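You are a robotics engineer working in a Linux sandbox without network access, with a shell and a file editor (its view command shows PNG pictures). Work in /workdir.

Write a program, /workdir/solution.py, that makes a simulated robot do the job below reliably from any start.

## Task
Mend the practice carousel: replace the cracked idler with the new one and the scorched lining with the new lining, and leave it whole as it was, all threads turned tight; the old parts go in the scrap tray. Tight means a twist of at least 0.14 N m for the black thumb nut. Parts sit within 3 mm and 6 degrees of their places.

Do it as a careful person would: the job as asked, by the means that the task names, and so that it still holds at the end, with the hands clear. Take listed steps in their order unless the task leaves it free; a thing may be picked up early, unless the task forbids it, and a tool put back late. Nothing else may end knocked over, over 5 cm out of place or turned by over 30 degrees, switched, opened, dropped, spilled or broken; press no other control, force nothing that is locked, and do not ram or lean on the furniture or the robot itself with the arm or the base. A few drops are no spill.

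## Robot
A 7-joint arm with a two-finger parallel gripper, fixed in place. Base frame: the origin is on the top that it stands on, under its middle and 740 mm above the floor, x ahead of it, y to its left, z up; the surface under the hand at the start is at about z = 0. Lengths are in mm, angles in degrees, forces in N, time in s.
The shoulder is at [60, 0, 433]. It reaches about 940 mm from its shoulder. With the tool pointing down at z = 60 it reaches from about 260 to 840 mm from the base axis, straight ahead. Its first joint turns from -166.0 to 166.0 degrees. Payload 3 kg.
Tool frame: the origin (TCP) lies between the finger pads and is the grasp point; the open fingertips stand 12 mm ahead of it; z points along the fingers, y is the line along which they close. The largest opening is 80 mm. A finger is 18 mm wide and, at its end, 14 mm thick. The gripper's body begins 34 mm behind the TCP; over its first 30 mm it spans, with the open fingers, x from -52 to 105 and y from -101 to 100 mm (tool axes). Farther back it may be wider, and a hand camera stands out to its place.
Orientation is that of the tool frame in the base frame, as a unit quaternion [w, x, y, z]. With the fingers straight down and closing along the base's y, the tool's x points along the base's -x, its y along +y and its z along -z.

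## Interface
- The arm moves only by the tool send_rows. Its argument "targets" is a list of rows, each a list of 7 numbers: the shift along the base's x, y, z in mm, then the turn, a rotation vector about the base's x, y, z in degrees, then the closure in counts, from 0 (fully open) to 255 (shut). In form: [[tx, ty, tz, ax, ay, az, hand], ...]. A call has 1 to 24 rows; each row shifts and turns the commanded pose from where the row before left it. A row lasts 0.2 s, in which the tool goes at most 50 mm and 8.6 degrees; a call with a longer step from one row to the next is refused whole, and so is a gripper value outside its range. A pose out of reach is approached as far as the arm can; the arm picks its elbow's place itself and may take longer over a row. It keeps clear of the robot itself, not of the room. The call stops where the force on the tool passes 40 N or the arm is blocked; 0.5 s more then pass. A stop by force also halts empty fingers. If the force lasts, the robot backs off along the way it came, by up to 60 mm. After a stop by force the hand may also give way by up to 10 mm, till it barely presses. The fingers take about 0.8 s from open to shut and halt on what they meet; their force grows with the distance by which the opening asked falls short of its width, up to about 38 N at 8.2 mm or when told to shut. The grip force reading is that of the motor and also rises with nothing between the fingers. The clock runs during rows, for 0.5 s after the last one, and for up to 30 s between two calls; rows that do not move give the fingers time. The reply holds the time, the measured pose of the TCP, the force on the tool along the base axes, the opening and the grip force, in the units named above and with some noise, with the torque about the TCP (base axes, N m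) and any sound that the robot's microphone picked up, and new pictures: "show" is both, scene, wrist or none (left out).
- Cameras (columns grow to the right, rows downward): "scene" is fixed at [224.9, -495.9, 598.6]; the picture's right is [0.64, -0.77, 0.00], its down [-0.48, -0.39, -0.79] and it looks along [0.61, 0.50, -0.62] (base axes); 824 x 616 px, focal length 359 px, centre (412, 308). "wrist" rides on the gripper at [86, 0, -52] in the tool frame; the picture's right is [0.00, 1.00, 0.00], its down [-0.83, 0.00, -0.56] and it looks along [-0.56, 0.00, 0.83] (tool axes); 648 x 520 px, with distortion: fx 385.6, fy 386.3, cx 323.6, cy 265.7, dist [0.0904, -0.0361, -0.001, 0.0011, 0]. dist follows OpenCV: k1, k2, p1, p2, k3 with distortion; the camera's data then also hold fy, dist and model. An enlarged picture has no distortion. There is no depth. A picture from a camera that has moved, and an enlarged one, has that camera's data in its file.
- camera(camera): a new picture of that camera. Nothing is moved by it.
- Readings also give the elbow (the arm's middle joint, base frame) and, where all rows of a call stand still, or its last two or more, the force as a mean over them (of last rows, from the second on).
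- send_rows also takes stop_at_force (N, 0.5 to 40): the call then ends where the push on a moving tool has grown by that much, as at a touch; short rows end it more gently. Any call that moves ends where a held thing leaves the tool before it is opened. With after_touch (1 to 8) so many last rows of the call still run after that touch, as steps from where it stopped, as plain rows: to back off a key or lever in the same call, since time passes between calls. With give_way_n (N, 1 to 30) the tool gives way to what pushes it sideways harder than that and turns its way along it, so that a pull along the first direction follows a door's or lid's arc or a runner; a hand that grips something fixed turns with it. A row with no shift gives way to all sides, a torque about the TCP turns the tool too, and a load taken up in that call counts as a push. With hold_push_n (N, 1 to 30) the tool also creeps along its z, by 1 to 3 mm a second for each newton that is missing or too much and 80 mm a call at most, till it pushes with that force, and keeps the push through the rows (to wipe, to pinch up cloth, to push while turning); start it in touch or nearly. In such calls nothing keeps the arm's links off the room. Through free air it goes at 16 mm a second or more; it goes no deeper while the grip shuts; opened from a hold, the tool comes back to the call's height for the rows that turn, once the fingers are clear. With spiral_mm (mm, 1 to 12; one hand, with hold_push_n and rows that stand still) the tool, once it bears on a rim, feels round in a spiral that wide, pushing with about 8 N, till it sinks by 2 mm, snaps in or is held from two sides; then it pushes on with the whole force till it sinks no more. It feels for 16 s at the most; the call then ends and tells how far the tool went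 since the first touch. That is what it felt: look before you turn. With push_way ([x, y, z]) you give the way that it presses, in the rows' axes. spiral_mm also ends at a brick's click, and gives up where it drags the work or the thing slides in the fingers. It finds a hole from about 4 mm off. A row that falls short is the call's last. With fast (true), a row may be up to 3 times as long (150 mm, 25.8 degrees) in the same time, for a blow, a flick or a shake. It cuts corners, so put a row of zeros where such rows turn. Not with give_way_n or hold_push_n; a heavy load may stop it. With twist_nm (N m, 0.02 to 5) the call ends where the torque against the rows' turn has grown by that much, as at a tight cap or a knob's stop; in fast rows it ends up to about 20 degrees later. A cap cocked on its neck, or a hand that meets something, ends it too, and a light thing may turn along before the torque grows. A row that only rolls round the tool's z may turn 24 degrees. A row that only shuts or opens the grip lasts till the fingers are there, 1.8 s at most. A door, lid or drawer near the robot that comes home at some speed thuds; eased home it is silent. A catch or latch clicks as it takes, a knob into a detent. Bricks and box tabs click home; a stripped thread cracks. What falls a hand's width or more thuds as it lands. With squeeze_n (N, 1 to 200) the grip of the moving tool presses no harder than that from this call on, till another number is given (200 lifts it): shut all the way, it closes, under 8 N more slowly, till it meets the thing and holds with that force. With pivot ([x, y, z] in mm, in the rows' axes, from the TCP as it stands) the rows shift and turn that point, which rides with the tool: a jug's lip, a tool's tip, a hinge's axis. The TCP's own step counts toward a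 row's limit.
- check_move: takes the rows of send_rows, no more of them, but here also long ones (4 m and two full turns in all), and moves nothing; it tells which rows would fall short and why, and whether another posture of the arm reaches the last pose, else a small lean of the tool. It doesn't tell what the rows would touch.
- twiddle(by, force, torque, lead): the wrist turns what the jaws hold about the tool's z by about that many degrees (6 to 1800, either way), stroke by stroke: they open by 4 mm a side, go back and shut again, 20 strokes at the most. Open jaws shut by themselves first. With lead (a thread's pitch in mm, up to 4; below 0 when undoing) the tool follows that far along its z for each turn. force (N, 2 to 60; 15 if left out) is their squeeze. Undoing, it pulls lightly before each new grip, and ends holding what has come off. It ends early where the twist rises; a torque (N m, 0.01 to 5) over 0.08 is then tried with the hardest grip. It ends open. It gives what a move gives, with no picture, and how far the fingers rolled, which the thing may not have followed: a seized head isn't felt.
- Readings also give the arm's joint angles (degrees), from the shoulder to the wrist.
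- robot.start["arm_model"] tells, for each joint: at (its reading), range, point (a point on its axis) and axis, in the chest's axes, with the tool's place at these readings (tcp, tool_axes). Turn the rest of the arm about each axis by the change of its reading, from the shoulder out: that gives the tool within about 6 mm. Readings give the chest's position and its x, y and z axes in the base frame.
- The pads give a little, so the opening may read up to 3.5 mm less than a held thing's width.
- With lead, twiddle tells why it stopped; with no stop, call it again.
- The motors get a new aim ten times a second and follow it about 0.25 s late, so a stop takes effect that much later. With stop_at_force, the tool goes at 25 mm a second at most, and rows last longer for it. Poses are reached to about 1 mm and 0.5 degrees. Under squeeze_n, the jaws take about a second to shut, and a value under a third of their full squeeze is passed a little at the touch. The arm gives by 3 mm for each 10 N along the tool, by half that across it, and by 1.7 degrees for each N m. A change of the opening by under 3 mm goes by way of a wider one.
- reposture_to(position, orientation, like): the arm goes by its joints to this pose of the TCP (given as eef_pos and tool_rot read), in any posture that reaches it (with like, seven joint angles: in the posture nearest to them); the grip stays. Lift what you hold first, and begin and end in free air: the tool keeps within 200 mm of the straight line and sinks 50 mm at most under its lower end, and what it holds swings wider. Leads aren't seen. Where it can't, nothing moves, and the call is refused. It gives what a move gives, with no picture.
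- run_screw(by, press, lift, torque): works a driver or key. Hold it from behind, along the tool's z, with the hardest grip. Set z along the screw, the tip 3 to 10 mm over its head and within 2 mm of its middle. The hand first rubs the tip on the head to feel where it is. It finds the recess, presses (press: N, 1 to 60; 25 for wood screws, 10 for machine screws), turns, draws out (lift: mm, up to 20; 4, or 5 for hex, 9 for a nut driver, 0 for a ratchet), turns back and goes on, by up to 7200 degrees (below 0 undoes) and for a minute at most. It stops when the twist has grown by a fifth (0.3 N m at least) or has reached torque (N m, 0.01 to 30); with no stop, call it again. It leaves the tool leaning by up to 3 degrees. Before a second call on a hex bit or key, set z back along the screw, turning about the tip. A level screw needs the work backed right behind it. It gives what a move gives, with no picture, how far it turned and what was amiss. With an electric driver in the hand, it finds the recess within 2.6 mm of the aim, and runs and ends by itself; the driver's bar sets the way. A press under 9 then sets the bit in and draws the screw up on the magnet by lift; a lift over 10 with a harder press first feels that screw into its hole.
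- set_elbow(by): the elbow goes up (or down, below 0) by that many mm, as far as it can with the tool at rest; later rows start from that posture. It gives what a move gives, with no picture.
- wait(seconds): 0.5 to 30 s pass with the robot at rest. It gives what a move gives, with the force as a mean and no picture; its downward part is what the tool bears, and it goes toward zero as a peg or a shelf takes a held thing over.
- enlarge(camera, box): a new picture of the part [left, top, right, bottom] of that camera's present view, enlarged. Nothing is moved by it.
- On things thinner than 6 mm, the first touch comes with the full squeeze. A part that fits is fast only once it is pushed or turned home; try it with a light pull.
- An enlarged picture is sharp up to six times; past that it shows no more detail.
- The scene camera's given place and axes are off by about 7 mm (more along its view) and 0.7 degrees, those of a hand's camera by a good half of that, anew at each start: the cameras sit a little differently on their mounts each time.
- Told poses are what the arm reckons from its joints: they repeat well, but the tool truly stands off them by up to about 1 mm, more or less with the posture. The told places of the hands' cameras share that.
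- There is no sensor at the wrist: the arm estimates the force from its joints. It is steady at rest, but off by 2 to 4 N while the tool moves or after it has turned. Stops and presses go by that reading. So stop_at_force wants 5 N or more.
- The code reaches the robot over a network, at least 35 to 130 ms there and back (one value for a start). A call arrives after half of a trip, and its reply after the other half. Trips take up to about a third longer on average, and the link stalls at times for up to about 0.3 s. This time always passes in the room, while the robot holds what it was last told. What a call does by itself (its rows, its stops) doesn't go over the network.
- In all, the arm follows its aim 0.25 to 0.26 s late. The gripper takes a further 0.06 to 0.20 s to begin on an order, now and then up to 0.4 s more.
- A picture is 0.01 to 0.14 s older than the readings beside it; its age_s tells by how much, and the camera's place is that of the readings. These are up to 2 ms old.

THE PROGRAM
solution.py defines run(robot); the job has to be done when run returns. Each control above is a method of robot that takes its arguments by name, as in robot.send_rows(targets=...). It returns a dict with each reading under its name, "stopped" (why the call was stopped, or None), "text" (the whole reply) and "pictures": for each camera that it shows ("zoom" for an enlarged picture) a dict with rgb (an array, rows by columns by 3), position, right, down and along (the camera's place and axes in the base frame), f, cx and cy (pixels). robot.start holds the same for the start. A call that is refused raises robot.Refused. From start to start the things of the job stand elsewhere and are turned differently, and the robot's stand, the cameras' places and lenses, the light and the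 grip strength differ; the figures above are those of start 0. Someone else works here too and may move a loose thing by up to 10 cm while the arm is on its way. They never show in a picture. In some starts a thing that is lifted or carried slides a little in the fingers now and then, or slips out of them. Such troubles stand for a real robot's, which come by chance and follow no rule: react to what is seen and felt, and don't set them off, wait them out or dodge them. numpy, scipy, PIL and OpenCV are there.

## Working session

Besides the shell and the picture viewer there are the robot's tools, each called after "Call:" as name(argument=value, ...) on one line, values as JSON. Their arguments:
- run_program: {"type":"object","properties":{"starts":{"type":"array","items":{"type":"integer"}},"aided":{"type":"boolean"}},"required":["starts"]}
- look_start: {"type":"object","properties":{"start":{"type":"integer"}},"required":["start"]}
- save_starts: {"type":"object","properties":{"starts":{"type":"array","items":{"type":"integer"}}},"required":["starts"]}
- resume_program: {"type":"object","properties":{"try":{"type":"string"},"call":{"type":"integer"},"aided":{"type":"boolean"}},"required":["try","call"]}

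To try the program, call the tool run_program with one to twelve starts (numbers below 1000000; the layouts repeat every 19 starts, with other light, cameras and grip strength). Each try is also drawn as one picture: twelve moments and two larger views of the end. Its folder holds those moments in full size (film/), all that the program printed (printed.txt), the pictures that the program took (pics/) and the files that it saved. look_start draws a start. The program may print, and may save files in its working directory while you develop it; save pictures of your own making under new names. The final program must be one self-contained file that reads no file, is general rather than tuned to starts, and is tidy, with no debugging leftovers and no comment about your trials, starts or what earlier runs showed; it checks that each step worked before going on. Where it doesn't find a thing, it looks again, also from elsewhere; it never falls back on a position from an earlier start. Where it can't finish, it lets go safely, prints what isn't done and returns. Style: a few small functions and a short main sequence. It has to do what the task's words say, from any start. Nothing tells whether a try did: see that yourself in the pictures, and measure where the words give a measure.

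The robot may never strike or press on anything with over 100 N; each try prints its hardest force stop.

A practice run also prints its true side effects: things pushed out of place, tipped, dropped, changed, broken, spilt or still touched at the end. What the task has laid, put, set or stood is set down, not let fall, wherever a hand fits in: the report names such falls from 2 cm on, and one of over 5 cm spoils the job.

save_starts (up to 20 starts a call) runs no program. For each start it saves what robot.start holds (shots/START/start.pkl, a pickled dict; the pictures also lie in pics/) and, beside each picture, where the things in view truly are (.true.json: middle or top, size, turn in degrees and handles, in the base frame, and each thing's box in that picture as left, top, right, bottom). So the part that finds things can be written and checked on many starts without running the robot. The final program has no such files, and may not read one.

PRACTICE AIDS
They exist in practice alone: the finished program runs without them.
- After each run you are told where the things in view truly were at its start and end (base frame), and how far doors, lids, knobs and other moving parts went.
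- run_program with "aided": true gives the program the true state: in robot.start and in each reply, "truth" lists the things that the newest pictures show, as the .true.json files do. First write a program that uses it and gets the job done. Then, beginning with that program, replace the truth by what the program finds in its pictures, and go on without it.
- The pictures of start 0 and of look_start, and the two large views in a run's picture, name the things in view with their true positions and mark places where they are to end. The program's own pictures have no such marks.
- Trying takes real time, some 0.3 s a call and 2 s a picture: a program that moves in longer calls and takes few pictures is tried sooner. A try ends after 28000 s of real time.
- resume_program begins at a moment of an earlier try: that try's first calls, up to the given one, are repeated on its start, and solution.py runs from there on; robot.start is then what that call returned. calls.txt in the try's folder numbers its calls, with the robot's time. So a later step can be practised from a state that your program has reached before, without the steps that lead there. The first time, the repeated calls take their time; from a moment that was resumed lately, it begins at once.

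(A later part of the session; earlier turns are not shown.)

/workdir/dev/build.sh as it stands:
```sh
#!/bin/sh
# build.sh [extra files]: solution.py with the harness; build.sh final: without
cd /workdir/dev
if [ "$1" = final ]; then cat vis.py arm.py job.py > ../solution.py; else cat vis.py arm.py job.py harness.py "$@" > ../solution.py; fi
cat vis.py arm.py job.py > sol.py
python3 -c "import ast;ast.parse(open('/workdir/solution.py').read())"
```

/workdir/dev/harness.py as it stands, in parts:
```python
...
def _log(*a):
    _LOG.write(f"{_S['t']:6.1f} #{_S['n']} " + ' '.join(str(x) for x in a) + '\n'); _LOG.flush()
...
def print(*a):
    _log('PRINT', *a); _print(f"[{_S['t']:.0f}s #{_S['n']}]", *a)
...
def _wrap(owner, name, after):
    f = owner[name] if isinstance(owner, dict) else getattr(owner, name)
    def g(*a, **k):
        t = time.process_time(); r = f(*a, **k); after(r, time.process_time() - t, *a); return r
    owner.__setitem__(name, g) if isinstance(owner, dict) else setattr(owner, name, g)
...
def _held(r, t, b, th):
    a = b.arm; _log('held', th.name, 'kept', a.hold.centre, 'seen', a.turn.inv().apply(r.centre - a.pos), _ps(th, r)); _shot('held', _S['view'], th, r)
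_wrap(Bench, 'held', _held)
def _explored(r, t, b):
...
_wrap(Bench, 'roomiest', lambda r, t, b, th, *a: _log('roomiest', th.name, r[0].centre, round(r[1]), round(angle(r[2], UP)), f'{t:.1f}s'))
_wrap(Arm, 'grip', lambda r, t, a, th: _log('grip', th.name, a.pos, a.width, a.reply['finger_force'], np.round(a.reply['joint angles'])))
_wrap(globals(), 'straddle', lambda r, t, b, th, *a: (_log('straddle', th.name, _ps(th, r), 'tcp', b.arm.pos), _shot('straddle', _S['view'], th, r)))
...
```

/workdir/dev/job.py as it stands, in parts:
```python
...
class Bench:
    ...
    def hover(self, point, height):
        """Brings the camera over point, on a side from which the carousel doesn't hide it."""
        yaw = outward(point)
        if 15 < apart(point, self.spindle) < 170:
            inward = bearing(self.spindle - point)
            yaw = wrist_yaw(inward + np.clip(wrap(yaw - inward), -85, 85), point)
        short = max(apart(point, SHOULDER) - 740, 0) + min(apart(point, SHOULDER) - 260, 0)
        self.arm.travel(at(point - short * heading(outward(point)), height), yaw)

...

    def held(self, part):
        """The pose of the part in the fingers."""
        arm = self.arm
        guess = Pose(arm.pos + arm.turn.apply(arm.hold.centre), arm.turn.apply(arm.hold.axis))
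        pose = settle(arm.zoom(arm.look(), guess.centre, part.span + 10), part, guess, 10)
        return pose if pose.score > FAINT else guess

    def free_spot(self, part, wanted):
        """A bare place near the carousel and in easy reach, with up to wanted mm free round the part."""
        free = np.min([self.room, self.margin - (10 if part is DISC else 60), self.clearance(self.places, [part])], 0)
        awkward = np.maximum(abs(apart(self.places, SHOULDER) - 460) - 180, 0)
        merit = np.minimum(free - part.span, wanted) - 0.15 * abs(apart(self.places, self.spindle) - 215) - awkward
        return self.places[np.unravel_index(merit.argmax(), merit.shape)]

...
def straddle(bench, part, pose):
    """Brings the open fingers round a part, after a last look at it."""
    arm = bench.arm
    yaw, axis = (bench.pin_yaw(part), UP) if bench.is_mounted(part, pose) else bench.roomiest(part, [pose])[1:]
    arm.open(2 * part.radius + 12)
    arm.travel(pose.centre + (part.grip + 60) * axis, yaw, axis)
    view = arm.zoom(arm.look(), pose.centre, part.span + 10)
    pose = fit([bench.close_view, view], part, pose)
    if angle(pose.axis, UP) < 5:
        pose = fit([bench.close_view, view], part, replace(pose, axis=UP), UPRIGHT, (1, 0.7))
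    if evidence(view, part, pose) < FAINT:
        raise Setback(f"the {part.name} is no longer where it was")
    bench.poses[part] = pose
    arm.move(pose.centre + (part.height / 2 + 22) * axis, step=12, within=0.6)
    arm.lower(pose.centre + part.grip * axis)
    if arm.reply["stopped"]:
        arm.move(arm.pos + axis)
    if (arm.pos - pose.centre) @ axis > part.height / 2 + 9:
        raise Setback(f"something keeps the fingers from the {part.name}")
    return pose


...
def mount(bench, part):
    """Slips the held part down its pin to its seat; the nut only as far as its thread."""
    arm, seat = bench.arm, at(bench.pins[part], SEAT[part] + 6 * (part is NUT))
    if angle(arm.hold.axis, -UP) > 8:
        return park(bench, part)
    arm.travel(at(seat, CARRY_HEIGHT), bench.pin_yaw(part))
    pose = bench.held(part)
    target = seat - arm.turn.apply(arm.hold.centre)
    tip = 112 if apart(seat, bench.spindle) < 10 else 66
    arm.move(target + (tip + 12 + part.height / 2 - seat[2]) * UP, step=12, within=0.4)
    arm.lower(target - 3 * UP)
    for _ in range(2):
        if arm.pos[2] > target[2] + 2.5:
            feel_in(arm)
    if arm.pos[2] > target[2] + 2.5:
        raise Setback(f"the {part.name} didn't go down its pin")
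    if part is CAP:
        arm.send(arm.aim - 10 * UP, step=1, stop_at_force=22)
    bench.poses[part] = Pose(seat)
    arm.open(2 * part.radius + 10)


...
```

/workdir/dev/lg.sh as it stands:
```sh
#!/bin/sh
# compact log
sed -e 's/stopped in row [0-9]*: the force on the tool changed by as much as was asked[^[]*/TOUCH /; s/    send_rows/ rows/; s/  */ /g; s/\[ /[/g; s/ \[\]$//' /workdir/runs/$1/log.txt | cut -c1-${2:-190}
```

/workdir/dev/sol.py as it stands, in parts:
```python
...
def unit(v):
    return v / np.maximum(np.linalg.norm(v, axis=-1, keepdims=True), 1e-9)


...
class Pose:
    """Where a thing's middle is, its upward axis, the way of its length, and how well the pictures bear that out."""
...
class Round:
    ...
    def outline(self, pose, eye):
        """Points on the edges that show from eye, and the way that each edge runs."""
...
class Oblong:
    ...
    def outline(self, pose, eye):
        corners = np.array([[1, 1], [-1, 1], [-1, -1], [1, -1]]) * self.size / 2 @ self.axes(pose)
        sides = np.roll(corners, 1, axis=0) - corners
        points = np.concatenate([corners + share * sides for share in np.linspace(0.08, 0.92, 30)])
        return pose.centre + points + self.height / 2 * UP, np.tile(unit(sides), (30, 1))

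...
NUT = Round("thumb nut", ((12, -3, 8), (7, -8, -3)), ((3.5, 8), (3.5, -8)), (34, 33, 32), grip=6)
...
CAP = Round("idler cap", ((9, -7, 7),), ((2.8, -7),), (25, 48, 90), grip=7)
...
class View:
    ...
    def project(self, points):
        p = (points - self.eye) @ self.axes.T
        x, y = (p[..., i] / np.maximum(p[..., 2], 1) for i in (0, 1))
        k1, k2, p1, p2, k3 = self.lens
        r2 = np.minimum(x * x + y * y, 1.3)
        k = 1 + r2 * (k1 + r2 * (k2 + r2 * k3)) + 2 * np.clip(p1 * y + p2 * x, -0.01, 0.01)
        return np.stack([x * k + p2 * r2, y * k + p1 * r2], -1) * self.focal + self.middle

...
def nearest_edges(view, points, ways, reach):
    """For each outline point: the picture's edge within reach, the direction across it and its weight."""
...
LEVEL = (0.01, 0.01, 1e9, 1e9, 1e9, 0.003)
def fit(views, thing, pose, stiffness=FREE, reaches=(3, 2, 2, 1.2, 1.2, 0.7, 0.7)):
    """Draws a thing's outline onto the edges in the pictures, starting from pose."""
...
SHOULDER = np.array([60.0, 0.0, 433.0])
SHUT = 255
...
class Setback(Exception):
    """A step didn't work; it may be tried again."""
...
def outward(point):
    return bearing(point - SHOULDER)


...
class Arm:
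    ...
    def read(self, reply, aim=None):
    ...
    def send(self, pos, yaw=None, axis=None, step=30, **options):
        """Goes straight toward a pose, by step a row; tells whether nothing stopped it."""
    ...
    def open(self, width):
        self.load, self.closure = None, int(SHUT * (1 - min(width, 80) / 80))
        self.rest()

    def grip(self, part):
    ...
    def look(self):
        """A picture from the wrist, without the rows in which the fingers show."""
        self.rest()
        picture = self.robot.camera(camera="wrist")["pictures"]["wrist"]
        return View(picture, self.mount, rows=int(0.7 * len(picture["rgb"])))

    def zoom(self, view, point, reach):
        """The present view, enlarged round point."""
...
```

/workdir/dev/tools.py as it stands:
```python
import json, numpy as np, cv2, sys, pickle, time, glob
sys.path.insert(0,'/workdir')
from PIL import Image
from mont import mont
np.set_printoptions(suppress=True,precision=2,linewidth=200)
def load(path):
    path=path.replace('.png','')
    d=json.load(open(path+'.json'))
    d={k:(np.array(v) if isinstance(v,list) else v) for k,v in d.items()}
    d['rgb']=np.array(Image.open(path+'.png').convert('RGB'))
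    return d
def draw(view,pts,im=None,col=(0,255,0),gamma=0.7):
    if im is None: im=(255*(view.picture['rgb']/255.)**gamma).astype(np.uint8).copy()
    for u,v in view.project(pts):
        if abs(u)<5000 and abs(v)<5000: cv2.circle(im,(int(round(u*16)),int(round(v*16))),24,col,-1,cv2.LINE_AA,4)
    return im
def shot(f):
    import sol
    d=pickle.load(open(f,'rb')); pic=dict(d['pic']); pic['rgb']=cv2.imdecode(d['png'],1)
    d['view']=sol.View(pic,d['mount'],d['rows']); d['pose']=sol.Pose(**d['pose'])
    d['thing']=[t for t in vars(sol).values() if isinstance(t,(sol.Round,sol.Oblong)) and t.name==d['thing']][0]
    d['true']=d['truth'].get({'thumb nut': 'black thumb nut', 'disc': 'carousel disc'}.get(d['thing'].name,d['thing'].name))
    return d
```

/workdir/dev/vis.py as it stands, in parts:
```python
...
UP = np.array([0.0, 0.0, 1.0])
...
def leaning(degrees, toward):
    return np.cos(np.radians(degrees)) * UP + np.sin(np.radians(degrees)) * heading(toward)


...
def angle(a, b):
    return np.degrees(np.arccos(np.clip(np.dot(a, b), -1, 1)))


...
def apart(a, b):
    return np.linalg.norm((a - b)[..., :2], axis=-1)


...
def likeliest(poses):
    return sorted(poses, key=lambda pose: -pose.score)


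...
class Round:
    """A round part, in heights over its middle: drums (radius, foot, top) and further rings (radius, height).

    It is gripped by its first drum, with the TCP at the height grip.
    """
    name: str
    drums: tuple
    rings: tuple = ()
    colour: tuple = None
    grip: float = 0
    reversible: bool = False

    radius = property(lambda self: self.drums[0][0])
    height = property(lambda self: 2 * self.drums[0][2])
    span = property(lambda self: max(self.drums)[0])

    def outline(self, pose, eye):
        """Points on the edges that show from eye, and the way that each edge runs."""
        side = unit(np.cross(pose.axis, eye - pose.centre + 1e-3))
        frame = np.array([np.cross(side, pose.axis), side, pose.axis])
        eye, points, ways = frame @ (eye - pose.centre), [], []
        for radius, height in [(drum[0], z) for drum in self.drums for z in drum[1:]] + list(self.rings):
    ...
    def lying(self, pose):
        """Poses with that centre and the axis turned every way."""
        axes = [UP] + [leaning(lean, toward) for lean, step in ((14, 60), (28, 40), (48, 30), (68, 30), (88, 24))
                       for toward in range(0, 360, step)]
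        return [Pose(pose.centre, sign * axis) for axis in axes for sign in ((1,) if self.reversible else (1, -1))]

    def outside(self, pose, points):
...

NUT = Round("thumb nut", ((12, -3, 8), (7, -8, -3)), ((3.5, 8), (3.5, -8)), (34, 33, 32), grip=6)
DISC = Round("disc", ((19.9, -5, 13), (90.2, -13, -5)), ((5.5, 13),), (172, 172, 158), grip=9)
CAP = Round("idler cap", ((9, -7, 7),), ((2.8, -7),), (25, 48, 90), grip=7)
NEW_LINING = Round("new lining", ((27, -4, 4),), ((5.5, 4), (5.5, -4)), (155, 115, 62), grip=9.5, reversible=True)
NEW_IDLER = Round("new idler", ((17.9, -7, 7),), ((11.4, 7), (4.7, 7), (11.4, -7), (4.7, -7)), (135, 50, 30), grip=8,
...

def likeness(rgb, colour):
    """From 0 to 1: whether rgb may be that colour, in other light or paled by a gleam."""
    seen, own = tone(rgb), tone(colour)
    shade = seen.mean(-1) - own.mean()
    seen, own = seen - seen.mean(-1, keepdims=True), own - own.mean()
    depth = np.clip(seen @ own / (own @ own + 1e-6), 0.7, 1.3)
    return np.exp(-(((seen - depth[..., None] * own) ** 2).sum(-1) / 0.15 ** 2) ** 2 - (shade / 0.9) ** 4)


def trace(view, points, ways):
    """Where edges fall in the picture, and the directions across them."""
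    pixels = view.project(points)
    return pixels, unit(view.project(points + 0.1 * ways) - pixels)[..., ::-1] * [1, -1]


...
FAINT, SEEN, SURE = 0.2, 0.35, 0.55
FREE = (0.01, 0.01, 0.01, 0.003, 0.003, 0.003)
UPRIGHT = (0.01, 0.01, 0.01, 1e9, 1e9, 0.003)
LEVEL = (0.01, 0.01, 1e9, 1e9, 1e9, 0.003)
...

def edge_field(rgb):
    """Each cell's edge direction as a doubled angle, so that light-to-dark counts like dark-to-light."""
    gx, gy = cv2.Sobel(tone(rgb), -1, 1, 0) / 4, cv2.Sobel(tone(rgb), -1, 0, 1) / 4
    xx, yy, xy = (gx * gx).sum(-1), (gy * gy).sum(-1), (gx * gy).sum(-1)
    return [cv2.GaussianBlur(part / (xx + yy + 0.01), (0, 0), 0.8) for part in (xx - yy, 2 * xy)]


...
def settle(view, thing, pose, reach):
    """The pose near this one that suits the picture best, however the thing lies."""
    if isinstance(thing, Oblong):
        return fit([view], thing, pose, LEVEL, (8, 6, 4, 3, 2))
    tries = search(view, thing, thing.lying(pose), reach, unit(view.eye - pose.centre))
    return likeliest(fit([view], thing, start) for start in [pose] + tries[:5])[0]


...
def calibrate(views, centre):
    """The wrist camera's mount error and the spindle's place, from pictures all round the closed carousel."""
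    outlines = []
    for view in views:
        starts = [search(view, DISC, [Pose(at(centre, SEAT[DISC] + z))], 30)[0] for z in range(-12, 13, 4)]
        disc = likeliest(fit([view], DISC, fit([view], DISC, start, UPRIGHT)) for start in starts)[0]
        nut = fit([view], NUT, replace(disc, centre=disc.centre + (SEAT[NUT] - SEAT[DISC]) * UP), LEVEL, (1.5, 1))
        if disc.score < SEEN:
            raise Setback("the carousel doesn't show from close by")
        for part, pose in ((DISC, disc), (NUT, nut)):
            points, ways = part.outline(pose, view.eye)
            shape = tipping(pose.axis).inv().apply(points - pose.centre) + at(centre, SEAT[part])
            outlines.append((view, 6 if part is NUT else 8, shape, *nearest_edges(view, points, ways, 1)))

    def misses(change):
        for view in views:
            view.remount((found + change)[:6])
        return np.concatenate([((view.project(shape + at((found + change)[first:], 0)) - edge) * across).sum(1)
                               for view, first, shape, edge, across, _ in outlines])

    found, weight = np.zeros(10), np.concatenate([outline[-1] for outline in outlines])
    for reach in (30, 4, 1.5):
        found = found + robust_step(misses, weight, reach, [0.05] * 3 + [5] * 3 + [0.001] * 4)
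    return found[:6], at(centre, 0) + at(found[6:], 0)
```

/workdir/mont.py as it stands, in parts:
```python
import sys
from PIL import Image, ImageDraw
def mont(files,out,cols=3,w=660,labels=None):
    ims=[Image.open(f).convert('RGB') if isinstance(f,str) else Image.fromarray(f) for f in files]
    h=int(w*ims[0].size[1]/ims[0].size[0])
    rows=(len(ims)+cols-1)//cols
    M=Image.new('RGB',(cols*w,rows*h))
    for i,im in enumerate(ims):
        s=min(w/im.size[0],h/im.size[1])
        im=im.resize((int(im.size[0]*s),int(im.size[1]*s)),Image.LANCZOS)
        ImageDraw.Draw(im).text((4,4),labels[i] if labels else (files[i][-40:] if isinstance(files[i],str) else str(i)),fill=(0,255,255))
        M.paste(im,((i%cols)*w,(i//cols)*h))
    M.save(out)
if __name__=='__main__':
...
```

View /workdir/v/a.png

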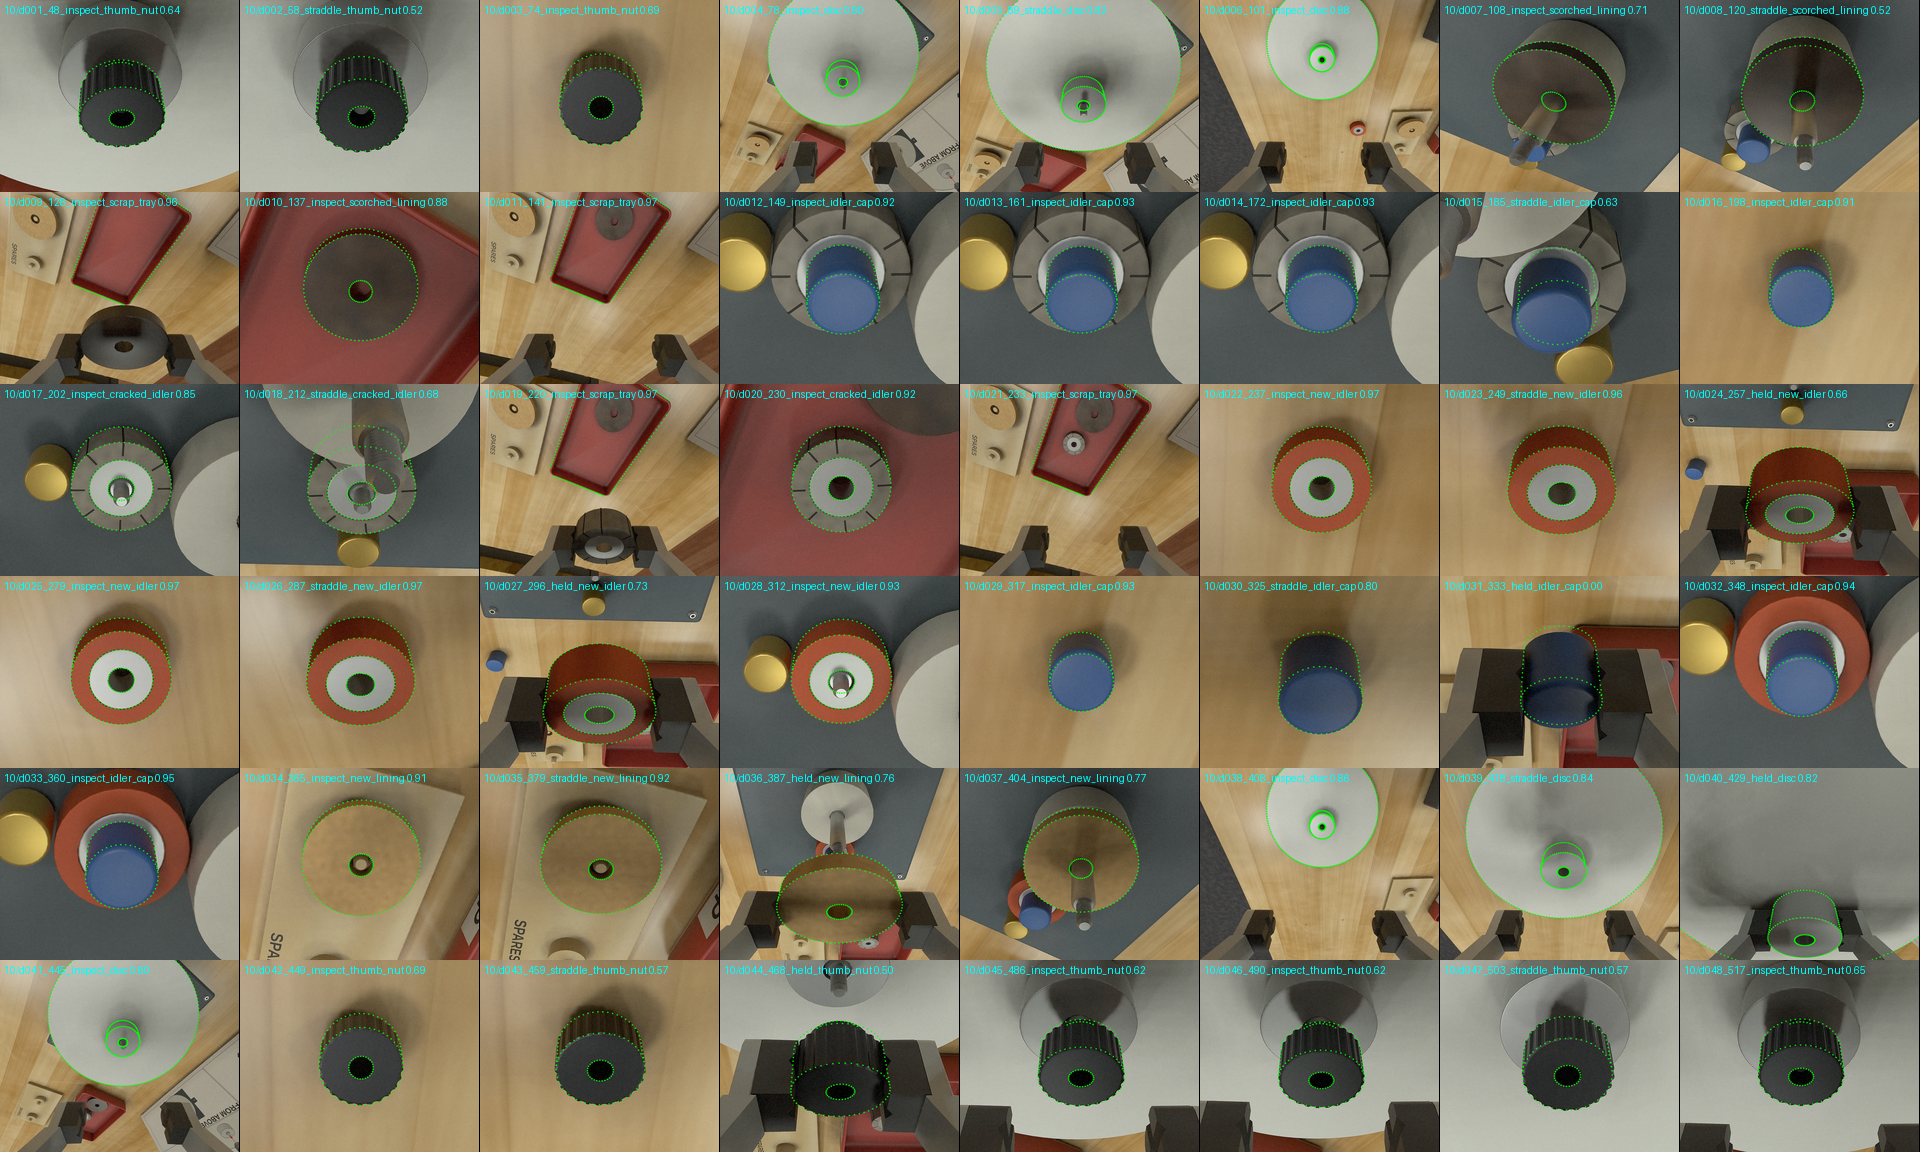

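```bash
cd /workdir/dev && ./lg.sh 016_start6 | grep -v -e cands -e explored | grep -A28 'inspect new idler' | head -44; ls ../runs/016_start6/d0*disc.pkl; cat > t10.py <<'E'
from tools import *
from sol import *
ims=[]
for name,part,zs in (('idler_cap',CAP,(7,61)),('thumb_nut',NUT,(8,108))):
  R={}
  for f in sorted(glob.glob(f'../runs/016_start*/d0*{name}.pkl')):
    d=shot(f); v=d['view']; c=np.array(d['true']['centre'])
    if c[2] not in zs: continue
    p=fit([v],part,Pose(c+[1,-1,0]),LEVEL)
    pts,ways=part.outline(p,v.eye)
    found,across,w=nearest_edges(v,pts,ways,1.2)
    rel=pts-p.centre; h=rel@p.axis; rad=rel-h[:,None]*p.axis; r=np.linalg.norm(rad,axis=1)
    g=((v.project(pts+0.1*unit(rad))-v.project(pts))*across).sum(1)/0.1
    e=((found-v.project(pts))*across).sum(1)/g
    side=np.round(unit(rad)@unit((v.eye-p.centre)*[1,1,0])*0.9)
    for i in np.where(w>0.3)[0]: R.setdefault((round(r[i],1),round(h[i],1) if abs(ways[i][2])<.5 else 99,side[i]+0),[]).append(e[i])
    if len(ims)<3*(1+(part is NUT)) and ('start10' in f) and int(f.split('/d')[-1][:3]) in (12,16,30,2,3,43):
        im=draw(v,pts,gamma=0.55); ims.append(im[80:-80,100:-100])
  for k in sorted(R): print(name,np.array(k),round(np.median(R[k]),2),round(np.std(R[k]),2),len(R[k]))
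mont(ims,'../v/a.png',3,600)
E
python3 t10.py
```

```text
 555.6 #275 inspect new idler [767.1 201.7 9.6] -> [765.8 201.5 13.3] tilt 23.9 sc 0.96 | err [-0.2 -1.5 -0.7] ttilt 24 1.0s
 555.6 #275 roomiest new idler [765.8 201.5 13.3] 76 0 0.0s
 574.5 #293 straddle new idler [765.8 201.5 13.3] tilt 23.9 sc 0.95 | err [-0.2 -1.5 -0.7] ttilt 24 tcp [765.6 201.5 21.7]
 577.0 #295 grip new idler [765.6 201.5 21.7] 34.6 36.7 [5.0 73.0 16.0 65.0 -22.0 44.0 -50.0]
 578.6 #296 roomiest new idler [384.3 -67.7 7.0] -12 0 0.0s
 590.2 #300 rows [388.7 -69.7 14.8] w 34.6 F [-0.4, -2.4, 3.8] TOUCH
 592.5 #302 PARK new idler [387.9 -69.2 14.6] hold [-0.0 -0.2 8.4]
 592.5 #302 MOUNT new idler [387.9 -69.2 14.6] hold [-0.0 -0.2 8.4]
 602.1 #308 inspect new idler [384.3 -67.7 7.0] -> [383.3 -69.5 7.1] tilt 0.3 sc 0.97 | err [0.3 -1.5 0.1] ttilt 0 1.0s
 602.1 #308 roomiest new idler [383.3 -69.5 7.1] -12 0 0.0s
 614.1 #319 straddle new idler [383.3 -69.3 7.6] tilt 0.0 sc 0.97 | err [0.3 -1.3 0.6] ttilt 0 tcp [383.1 -69.1 15.8]
 616.6 #321 grip new idler [383.1 -69.1 15.9] 34.6 36.5 [-8.0 42.0 -6.0 154.0 -13.0 -16.0 12.0]
 624.0 #327 held new idler kept [-0.2 -0.1 8.2] seen [-0.6 -1.2 8.4] [446.1 229.0 139.5] tilt 0.2 sc 0.85 | err [0.1 -1.0 0.5] ttilt 0
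 633.1 #334 rows [444.6 229.1 68.9] w 34.6 F [1.3, 0.4, 0.1] TOUCH
 639.7 #335 rows [444.8 229.8 54.5] w 34.6 F [1.3, 2.6, -0.8] stopped in row 10: it sank and bears again, or is held from two sides; the commanded pose is now the measured one
 640.7 #336 MOUNT new idler [444.8 229.7 54.5] hold [-0.2 -0.1 8.2]
 646.6 #341 inspect new idler [445.5 229.8 46.0] -> [445.3 228.4 45.7] tilt 0.0 sc 0.95 | err [0.3 -1.6 -0.3] ttilt 0 1.0s
 652.4 #346 inspect idler cap [362.4 39.0 -0.3] -> [360.0 38.7 4.9] tilt 2.0 sc 0.95 | err [-0.0 -1.3 -2.1] ttilt 0 1.3s
 652.4 #346 roomiest idler cap [360.0 38.7 4.9] 7 0 0.0s
 669.3 #363 straddle idler cap [359.2 38.8 6.6] tilt 0.0 sc 0.92 | err [-0.8 -1.2 -0.4] ttilt 0 tcp [359.0 38.7 14.3]
 671.1 #365 grip idler cap [358.8 38.8 14.4] 16.4 37.1 [15.0 43.0 -10.0 158.0 -20.0 -22.0 18.0]
 678.4 #372 held idler cap kept [-0.2 0.1 7.7] seen [-1.1 -0.3 7.6] [445.6 230.0 140.8] tilt 0.4 sc 0.00 | err [0.6 -1.0 -0.2] ttilt 0
 690.9 #383 rows [444.8 229.9 68.8] w 16.4 F [-0.9, -0.9, 1.2] TOUCH
 693.7 #384 rows [444.9 229.7 68.5] w 16.4 F [-1.0, -1.4, 3.4] TOUCH
 694.7 #385 rows [444.8 229.8 67.3] w 28.3 F [-1.5, -0.8, -1.4] ['heard: snap']
 695.5 #386 MOUNT idler cap [444.8 229.8 67.4] hold [-0.2 0.1 7.7]
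 701.1 #391 inspect idler cap [445.5 229.8 61.0] -> [445.9 230.1 58.3] tilt 3.3 sc 0.94 | err [-0.1 0.1 -3.7] ttilt 0 1.2s
 706.2 #395 inspect new lining [660.7 178.5 18.1] -> [661.0 178.5 21.3] tilt 0.2 sc 0.92 | err [-0.0 -1.5 -0.7] ttilt 0 1.0s
 706.2 #395 roomiest new lining [661.0 178.5 21.3] 17 0 0.0s
 719.9 #409 straddle new lining [660.8 178.5 21.5] tilt 0.0 sc 0.85 | err [-0.2 -1.5 -0.5] ttilt 0 tcp [660.4 179.4 30.9]
 722.4 #411 grip new lining [660.4 179.2 30.9] 52.8 36.6 [5.0 55.0 10.0 101.0 -20.0 26.0 13.0]
 729.9 #418 held new lining kept [-0.2 -0.9 9.4] seen [-1.0 -1.2 8.7] [401.1 227.2 139.4] tilt 0.1 sc 0.88 | err [1.1 -1.8 0.4] ttilt 0
 737.9 #421 rows [400.2 229.5 78.3] w 52.8 F [1.2, -0.1, 0.3] TOUCH
 739.4 #422 MOUNT new lining [400.2 229.5 78.3] hold [-0.2 -0.9 9.4]
 743.3 #427 inspect new lining [400.3 228.3 69.0] -> [400.8 228.0 68.7] tilt 0.1 sc 0.78 | err [-0.2 -2.0 -0.3] ttilt 0 0.9s
 748.9 #431 inspect disc [596.5 -0.6 12.7] -> [596.7 -0.2 -4.8] tilt 179.5 sc 0.92 | err [-0.3 -1.2 -17.8] ttilt 0 0.9s
 748.9 #431 roomiest disc [596.7 -0.2 -4.8] 0 0 0.0s
 760.3 #442 rows [596.7 0.2 19.9] w 51.8 F [-1.2, 0.0, -3.1] TOUCH
 761.0 #443 PRINT Trying again: something keeps the fingers from the disc.
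 766.0 #448 inspect disc [596.7 -0.3 -4.9] -> [596.9 -0.5 -5.4] tilt 179.8 sc 0.92 | err [-0.1 -1.5 -18.4] ttilt 0 0.9s
 766.0 #448 roomiest disc [596.9 -0.5 -5.4] 0 0 0.0s
 775.5 #457 rows [596.9 -0.9 20.1] w 51.8 F [1.8, -2.4, -0.1] TOUCH
 776.3 #458 PRINT Trying again: something keeps the fingers from the disc.
 781.2 #463 inspect disc [597.0 -0.4 -5.0] -> [596.9 -0.5 -5.6] tilt 179.9 sc 0.92 | err [-0.1 -1.5 -18.6] ttilt 0 1.0s
../runs/016_start6/d004_83_inspect_disc.pkl
../runs/016_start6/d005_93_straddle_disc.pkl
../runs/016_start6/d006_107_inspect_disc.pkl
../runs/016_start6/d039_431_inspect_disc.pkl
../runs/016_start6/d040_448_inspect_disc.pkl
../runs/016_start6/d041_463_inspect_disc.pkl
../runs/016_start6/d042_480_inspect_disc.pkl
../runs/016_start6/d043_492_inspect_disc.pkl
../runs/016_start6/d044_514_inspect_disc.pkl
../runs/016_start6/d045_536_inspect_disc.pkl
../runs/016_start6/d046_551_inspect_disc.pkl
../runs/016_start6/d047_568_inspect_disc.pkl
../runs/016_start6/d048_580_inspect_disc.pkl
idler_cap [ 9. -7.  0.] -0.0 0.15 152
idler_cap [ 9. -7.  1.] -0.0 0.21 285
idler_cap [ 9.  7. -1.] -0.54 0.43 285
idler_cap [9. 7. 0.] -0.08 0.32 342
idler_cap [9. 7. 1.] -0.24 0.31 285
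idler_cap [ 9. 99.  0.] -0.0 0.1 252
thumb_nut [ 3.5  8.  -1. ] 0.07 0.12 90
thumb_nut [3.5 8.  0. ] 0.09 0.1 90
thumb_nut [3.5 8.  1. ] 0.07 0.13 81
thumb_nut [ 7. -8.  1.] 0.39 0.8 21
thumb_nut [12. -3.  0.] 0.11 0.21 72
thumb_nut [12. -3.  1.] 0.21 0.35 152
thumb_nut [12.  8. -1.] 0.21 0.24 162
thumb_nut [12.  8.  0.] 0.22 0.26 180
thumb_nut [12.  8.  1.] -0.03 0.33 153
thumb_nut [12. 99.  0.] 0.04 0.22 102
```

View /workdir/v/a.png

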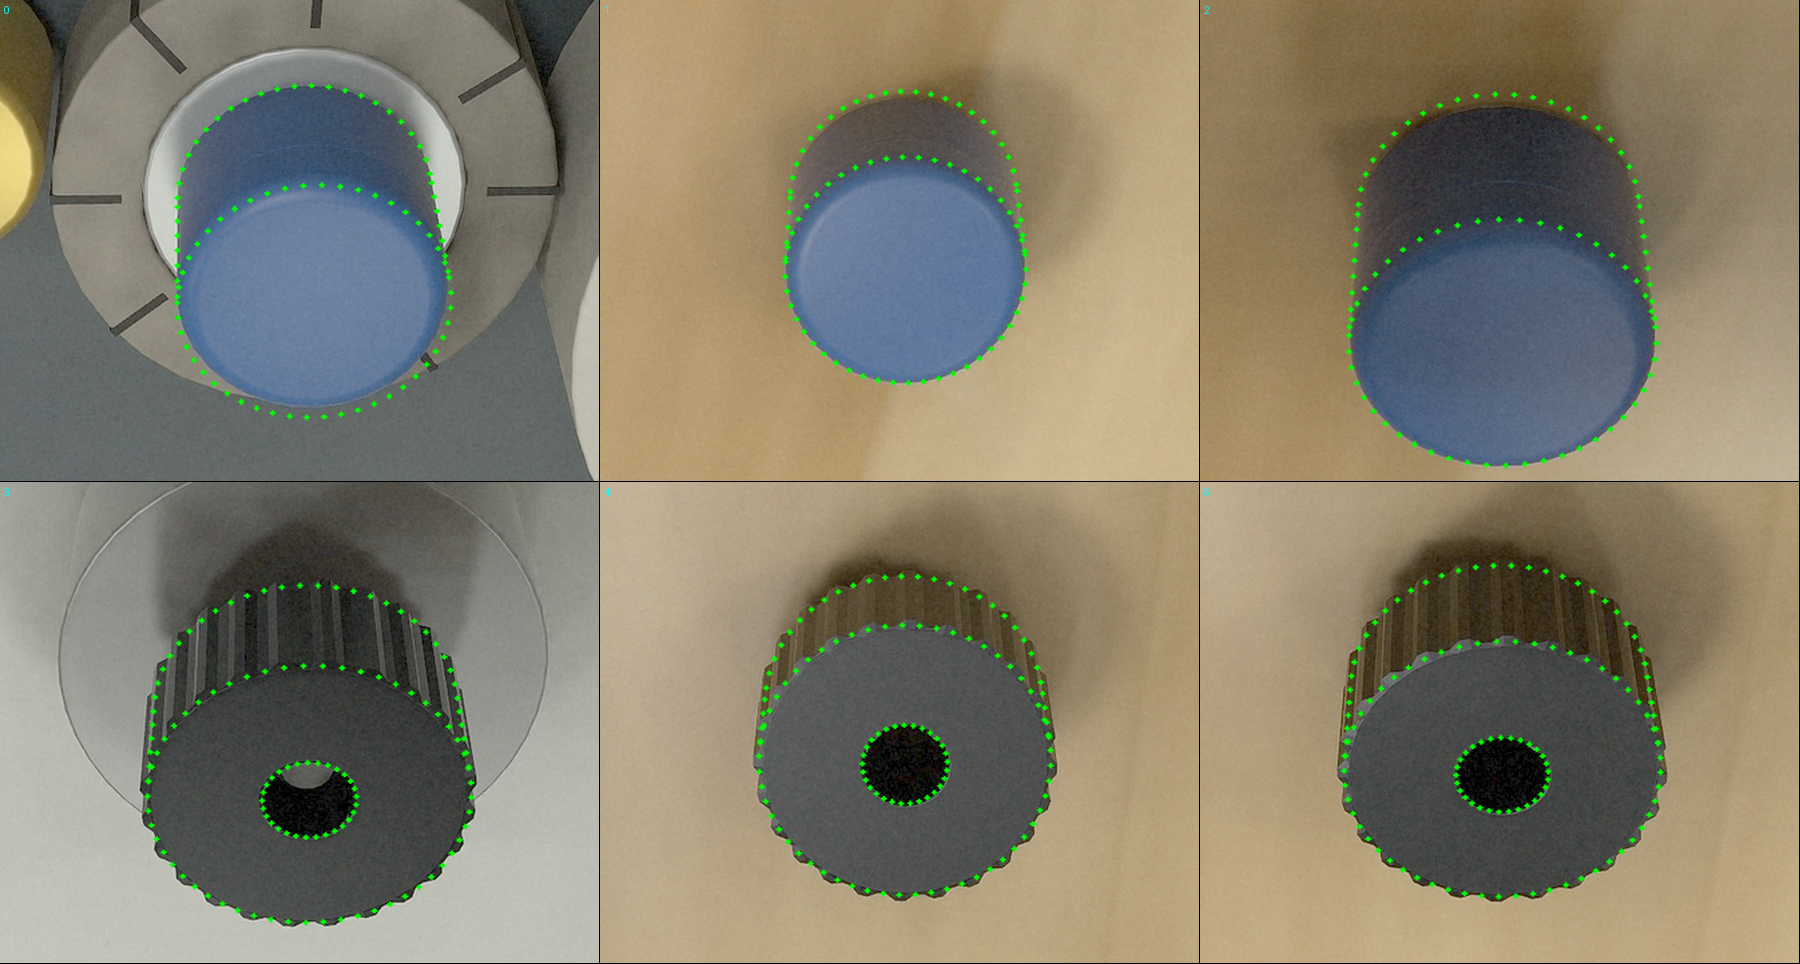

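```bash
cd /workdir/dev && cat > ed.py <<'E'
def edit(f,*pairs):
    s=open('/workdir/dev/'+f).read()
    for a,b in pairs:
        assert s.count(a)==1,(s.count(a),a)
        s=s.replace(a,b)
    open('/workdir/dev/'+f,'w').write(s)
def between(f,a,b,new):
    s=open('/workdir/dev/'+f).read(); i=s.index(a); j=s.index(b,i+1) if b else len(s)
    open('/workdir/dev/'+f,'w').write(s[:i]+new+s[j:])
E
python3 - <<'E'
from ed import *
edit('vis.py',
("    reversible: bool = False\n","    tumble: float = 180\n"),
("with the TCP at the height grip.","with the TCP at the height grip, and looked for at tilts of up to tumble."),
("2 * self.drums[0][2])","-2 * min(drum[1] for drum in self.drums))"),
('''        axes = [UP] + [leaning(lean, toward) for lean, step in ((14, 60), (28, 40), (48, 30), (68, 30), (88, 24))
                       for toward in range(0, 360, step)]
        return [Pose(pose.centre, sign * axis) for axis in axes for sign in ((1,) if self.reversible else (1, -1))]
''','''        return [Pose(pose.centre, leaning(tilt, toward))
                for tilt in (0, 14, 28, 48, 68, 90, 112, 135, 158, 180) if tilt <= self.tumble
                for toward in np.arange(0, 360, 360 / round(1 + 13 * np.sin(np.radians(tilt)) ** 0.7))]
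'''),
("((12, -3, 8), (7, -8, -3)), ((3.5, 8), (3.5, -8))","((12.25, -3.6, 8), (7, -8, -3.6)), ((3.6, 8), (3.6, -8))"),
("(172, 172, 158), grip=9)","(172, 172, 158), grip=9, tumble=50)"),
("((9, -7, 7),), ((2.8, -7),), (25, 48, 90)","((9, -7, 5.8),), ((2.8, -7),), (34, 56, 96)"),
("grip=9.5, reversible=True)","grip=9.5, tumble=90)"),("reversible=True)","tumble=90)"),
)
between('vis.py','def likeness','def trace','''def likeness(rgb, colour):
    """From 0 to 1: whether rgb may be that colour, in other light or paled by a gleam."""
    level = rgb @ np.full((3, 1), 1 / 3, np.float32) + 0.1
    tint, own = rgb / level - 1, np.float32(colour) / np.float32(colour).mean() - 1
    depth = np.clip(tint @ own / (own @ own + 1e-6), 0.6, 1.4)
    miss = (tint - depth[..., None] * own) * level / (level + 20)
    shade = np.log((level[..., 0] + 20) / (np.float32(colour).mean() + 20))
    return np.exp(-np.square(np.square(miss / 0.14) @ np.ones(3, np.float32)) - np.square(np.square(shade / 0.9)))


''')
edit('job.py',
('''        yaw = outward(point)
        if 15 <''','''        yaw = outward(point) + 85 * (apart(point, SHOULDER) < 720)
        if 15 <'''),
('''    pose = fit([bench.close_view, view], part, pose)
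''','''    ray = unit(pose.centre - bench.close_view.eye)
    pose = likeliest(fit([bench.close_view, view], part, replace(pose, centre=pose.centre + depth * ray))
                     for depth in range(-8, 9, 2))[0]
'''),
("abs(apart(self.places, SHOULDER) - 460) - 180","abs(apart(self.places, SHOULDER) - 490) - 170"),
('''    pose = bench.held(part)
    target''','''    bench.check_hold(part)
    if angle(arm.hold.axis, -UP) > 8 or abs(arm.hold.centre[0]) > 7:
        raise Setback(f"the {part.name} has shifted in the fingers")
    target'''),
('''        arm.send(arm.aim - 10 * UP, step=1, stop_at_force=22)
''','''        arm.read(arm.robot.send_rows(targets=[[0] * 6 + [SHUT]] * 8, hold_push_n=22))
'''),
)
between('job.py','    def held','    def free_spot','''    def check_hold(self, part):
        """Looks how the part sits in the fingers. Its distance shows least well, so small changes of that are ignored."""
        arm, back = self.arm, self.arm.turn.inv()
        guess = Pose(arm.pos + arm.turn.apply(arm.hold.centre), arm.turn.apply(arm.hold.axis))
        view = arm.zoom(arm.look(), guess.centre, part.span + 10)
        pose = settle(view, part, guess, 10)
        centre, ray = back.apply(pose.centre - arm.pos), back.apply(unit(pose.centre - view.eye))
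        depth = (arm.hold.centre[0] - centre[0]) / ray[0]
        if pose.score > SEEN:
            arm.hold = Pose(centre + depth * ray * (abs(depth) < 4),
                            back.apply(pose.axis) if angle(pose.axis, guess.axis) > 6 else arm.hold.axis)
        return pose

''')
edit('harness.py',("_wrap(Bench, 'held', _held)","_wrap(Bench, 'check_hold', _held)"))
E
./build.sh; cat > t11.py <<'E'
from tools import *
from sol import *
for name,variants in (('idler_cap',[replace(CAP,drums=((r,-7,t),)) for r,t in ((9,5.8),(8.9,6),(8.85,6.3))]),('thumb_nut',[NUT,replace(NUT,drums=((12.4,-3.4,8),(7,-8,-3.4)))])):
  S=[shot(f) for f in sorted(glob.glob(f'../runs/016_start*/d0*{name}.pkl'))]
  for part in variants:
    P=[settle(d['view'],part,Pose(np.array(d['true']['centre'])),4) for d in S]
    print(part.drums,'\n dz',np.array([p.centre[2]-d['true']['centre'][2] for p,d in zip(P,S)]).round(1),'\n tilt',np.array([angle(p.axis,UP) for p in P]).round(),'\n sc',np.array([p.score for p in P]))
E
python3 t11.py
```

```text
((9, -7, 5.8),) 
 dz [-0.8 -1.6 -0.7  0.2 -0.6 -5.   0.4  1.4 -1.7 -0.8 -1.1 -1.5 -1.1 -1.3 -1.2 -1.2 -0.  -3.9  0.1  0.6  4.8 -1.2] 
 tilt [ 2.  4.  1.  4.  1.  7.  6.  1.  5.  1.  5.  5.  3.  5.  5.  5.  4.  7.  0.  6. 88.  4.] 
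 sc [0.94 0.93 0.92 0.93 0.93 0.92 0.88 0.43 0.94 0.96 0.92 0.94 0.93 0.92 0.93 0.92 0.93 0.94 0.94 0.91 0.5  0.94]
((8.9, -7, 6),) 
 dz [-0.5 -1.  -1.   0.4  1.  -4.   0.7  1.2  0.2 -0.  -0.6 -0.9  0.1 -0.2 -0.4 -0.2  0.4 -2.9  1.7  0.8  2.4 -0.6] 
 tilt [ 4.  4.  4.  5.  0.  7.  6.  4.  1.  1.  4.  4.  3.  4.  4.  4.  4.  7.  1.  6. 90.  4.] 
 sc [0.92 0.94 0.94 0.9  0.94 0.92 0.89 0.45 0.95 0.96 0.93 0.93 0.93 0.92 0.91 0.93 0.93 0.94 0.95 0.92 0.6  0.91]
((8.85, -7, 6.3),) 
 dz [ 0.  -1.1 -1.1 -0.2  1.4  1.5  1.   0.7 -1.6 -1.8 -1.  -1.9 -0.4 -0.5 -0.6 -0.6 -0.2 -2.8  2.2  1.   1.8 -0.1] 
 tilt [0. 3. 3. 4. 0. 1. 6. 2. 4. 4. 3. 6. 3. 3. 3. 3. 3. 6. 1. 6. 5. 4.] 
 sc [0.93 0.94 0.93 0.93 0.93 0.93 0.9  0.49 0.94 0.95 0.94 0.89 0.92 0.93 0.9  0.93 0.94 0.95 0.95 0.92 0.54 0.91]
((12.25, -3.6, 8), (7, -8, -3.6)) 
 dz [ 0.   0.1  2.6  2.   0.6  1.6  0.4  0.2 -0.2  0.8  0.5 -0.2  1.7] 
 tilt [2. 1. 1. 1. 1. 1. 1. 3. 1. 3. 2. 1. 1.] 
 sc [0.6  0.57 0.7  0.69 0.68 0.47 0.63 0.58 0.62 0.64 0.63 0.65 0.68]
((12.4, -3.4, 8), (7, -8, -3.4)) 
 dz [-0.6 -0.1  0.9  0.5 -0.1  1.   0.6  0.4 -0.2 -0.2  0.5 -0.2  0.1] 
 tilt [2. 1. 0. 0. 1. 1. 1. 1. 1. 2. 3. 4. 1.] 
 sc [0.63 0.59 0.69 0.71 0.66 0.46 0.66 0.63 0.64 0.64 0.63 0.69 0.67]
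```

```bash
cd /workdir/dev && python3 - <<'E'
from ed import *
edit('vis.py',("((12.25, -3.6, 8), (7, -8, -3.6))","((12.4, -3.4, 8), (7, -8, -3.4))"),("((9, -7, 5.8),)","((8.9, -7, 6.1),)"),
('''def edge_field(''','''def straightened(views, part, pose, axis):
    """The pose refitted with the expected axis, unless the pictures speak against that."""
    straight = fit(views, part, replace(pose, axis=axis), UNTURNED, (1.5, 1, 0.7, 0.7))
    return straight if straight.score > 0.88 * pose.score and angle(pose.axis, axis) < 12 else pose


def edge_field('''),
("UPRIGHT = (0.01, 0.01, 0.01, 1e9, 1e9, 0.003)","UNTURNED = (0.01, 0.01, 0.01, 1e9, 1e9, 1e9)"),("start, UPRIGHT)","start, UNTURNED)"))
edit('job.py',
('''    if angle(pose.axis, UP) < 5:
        pose = fit([bench.close_view, view], part, replace(pose, axis=UP), UPRIGHT, (1, 0.7))
''','''    pose = straightened([bench.close_view, view], part, pose, UP)
'''),
("pose = settle(view, part, guess, 10)\n        centre","pose = straightened([view], part, settle(view, part, guess, 10), guess.axis)\n        centre"),
('''(abs(depth) < 4),
                            back.apply(pose.axis) if angle(pose.axis, guess.axis) > 6 else arm.hold.axis)''','''(abs(depth) < 4), back.apply(pose.axis))'''))
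edit('harness.py',("_log('held', th.name, 'kept', a.hold.centre, 'seen'","_log('held', th.name, 'was', _S['hold'], 'now', a.hold.centre, 'seen'"),
("lambda r, t, a, th: _log('grip',","lambda r, t, a, th: _S.update(hold=a.hold.centre) or _log('grip',"))
E
./build.sh
```

```text
(no output)
```

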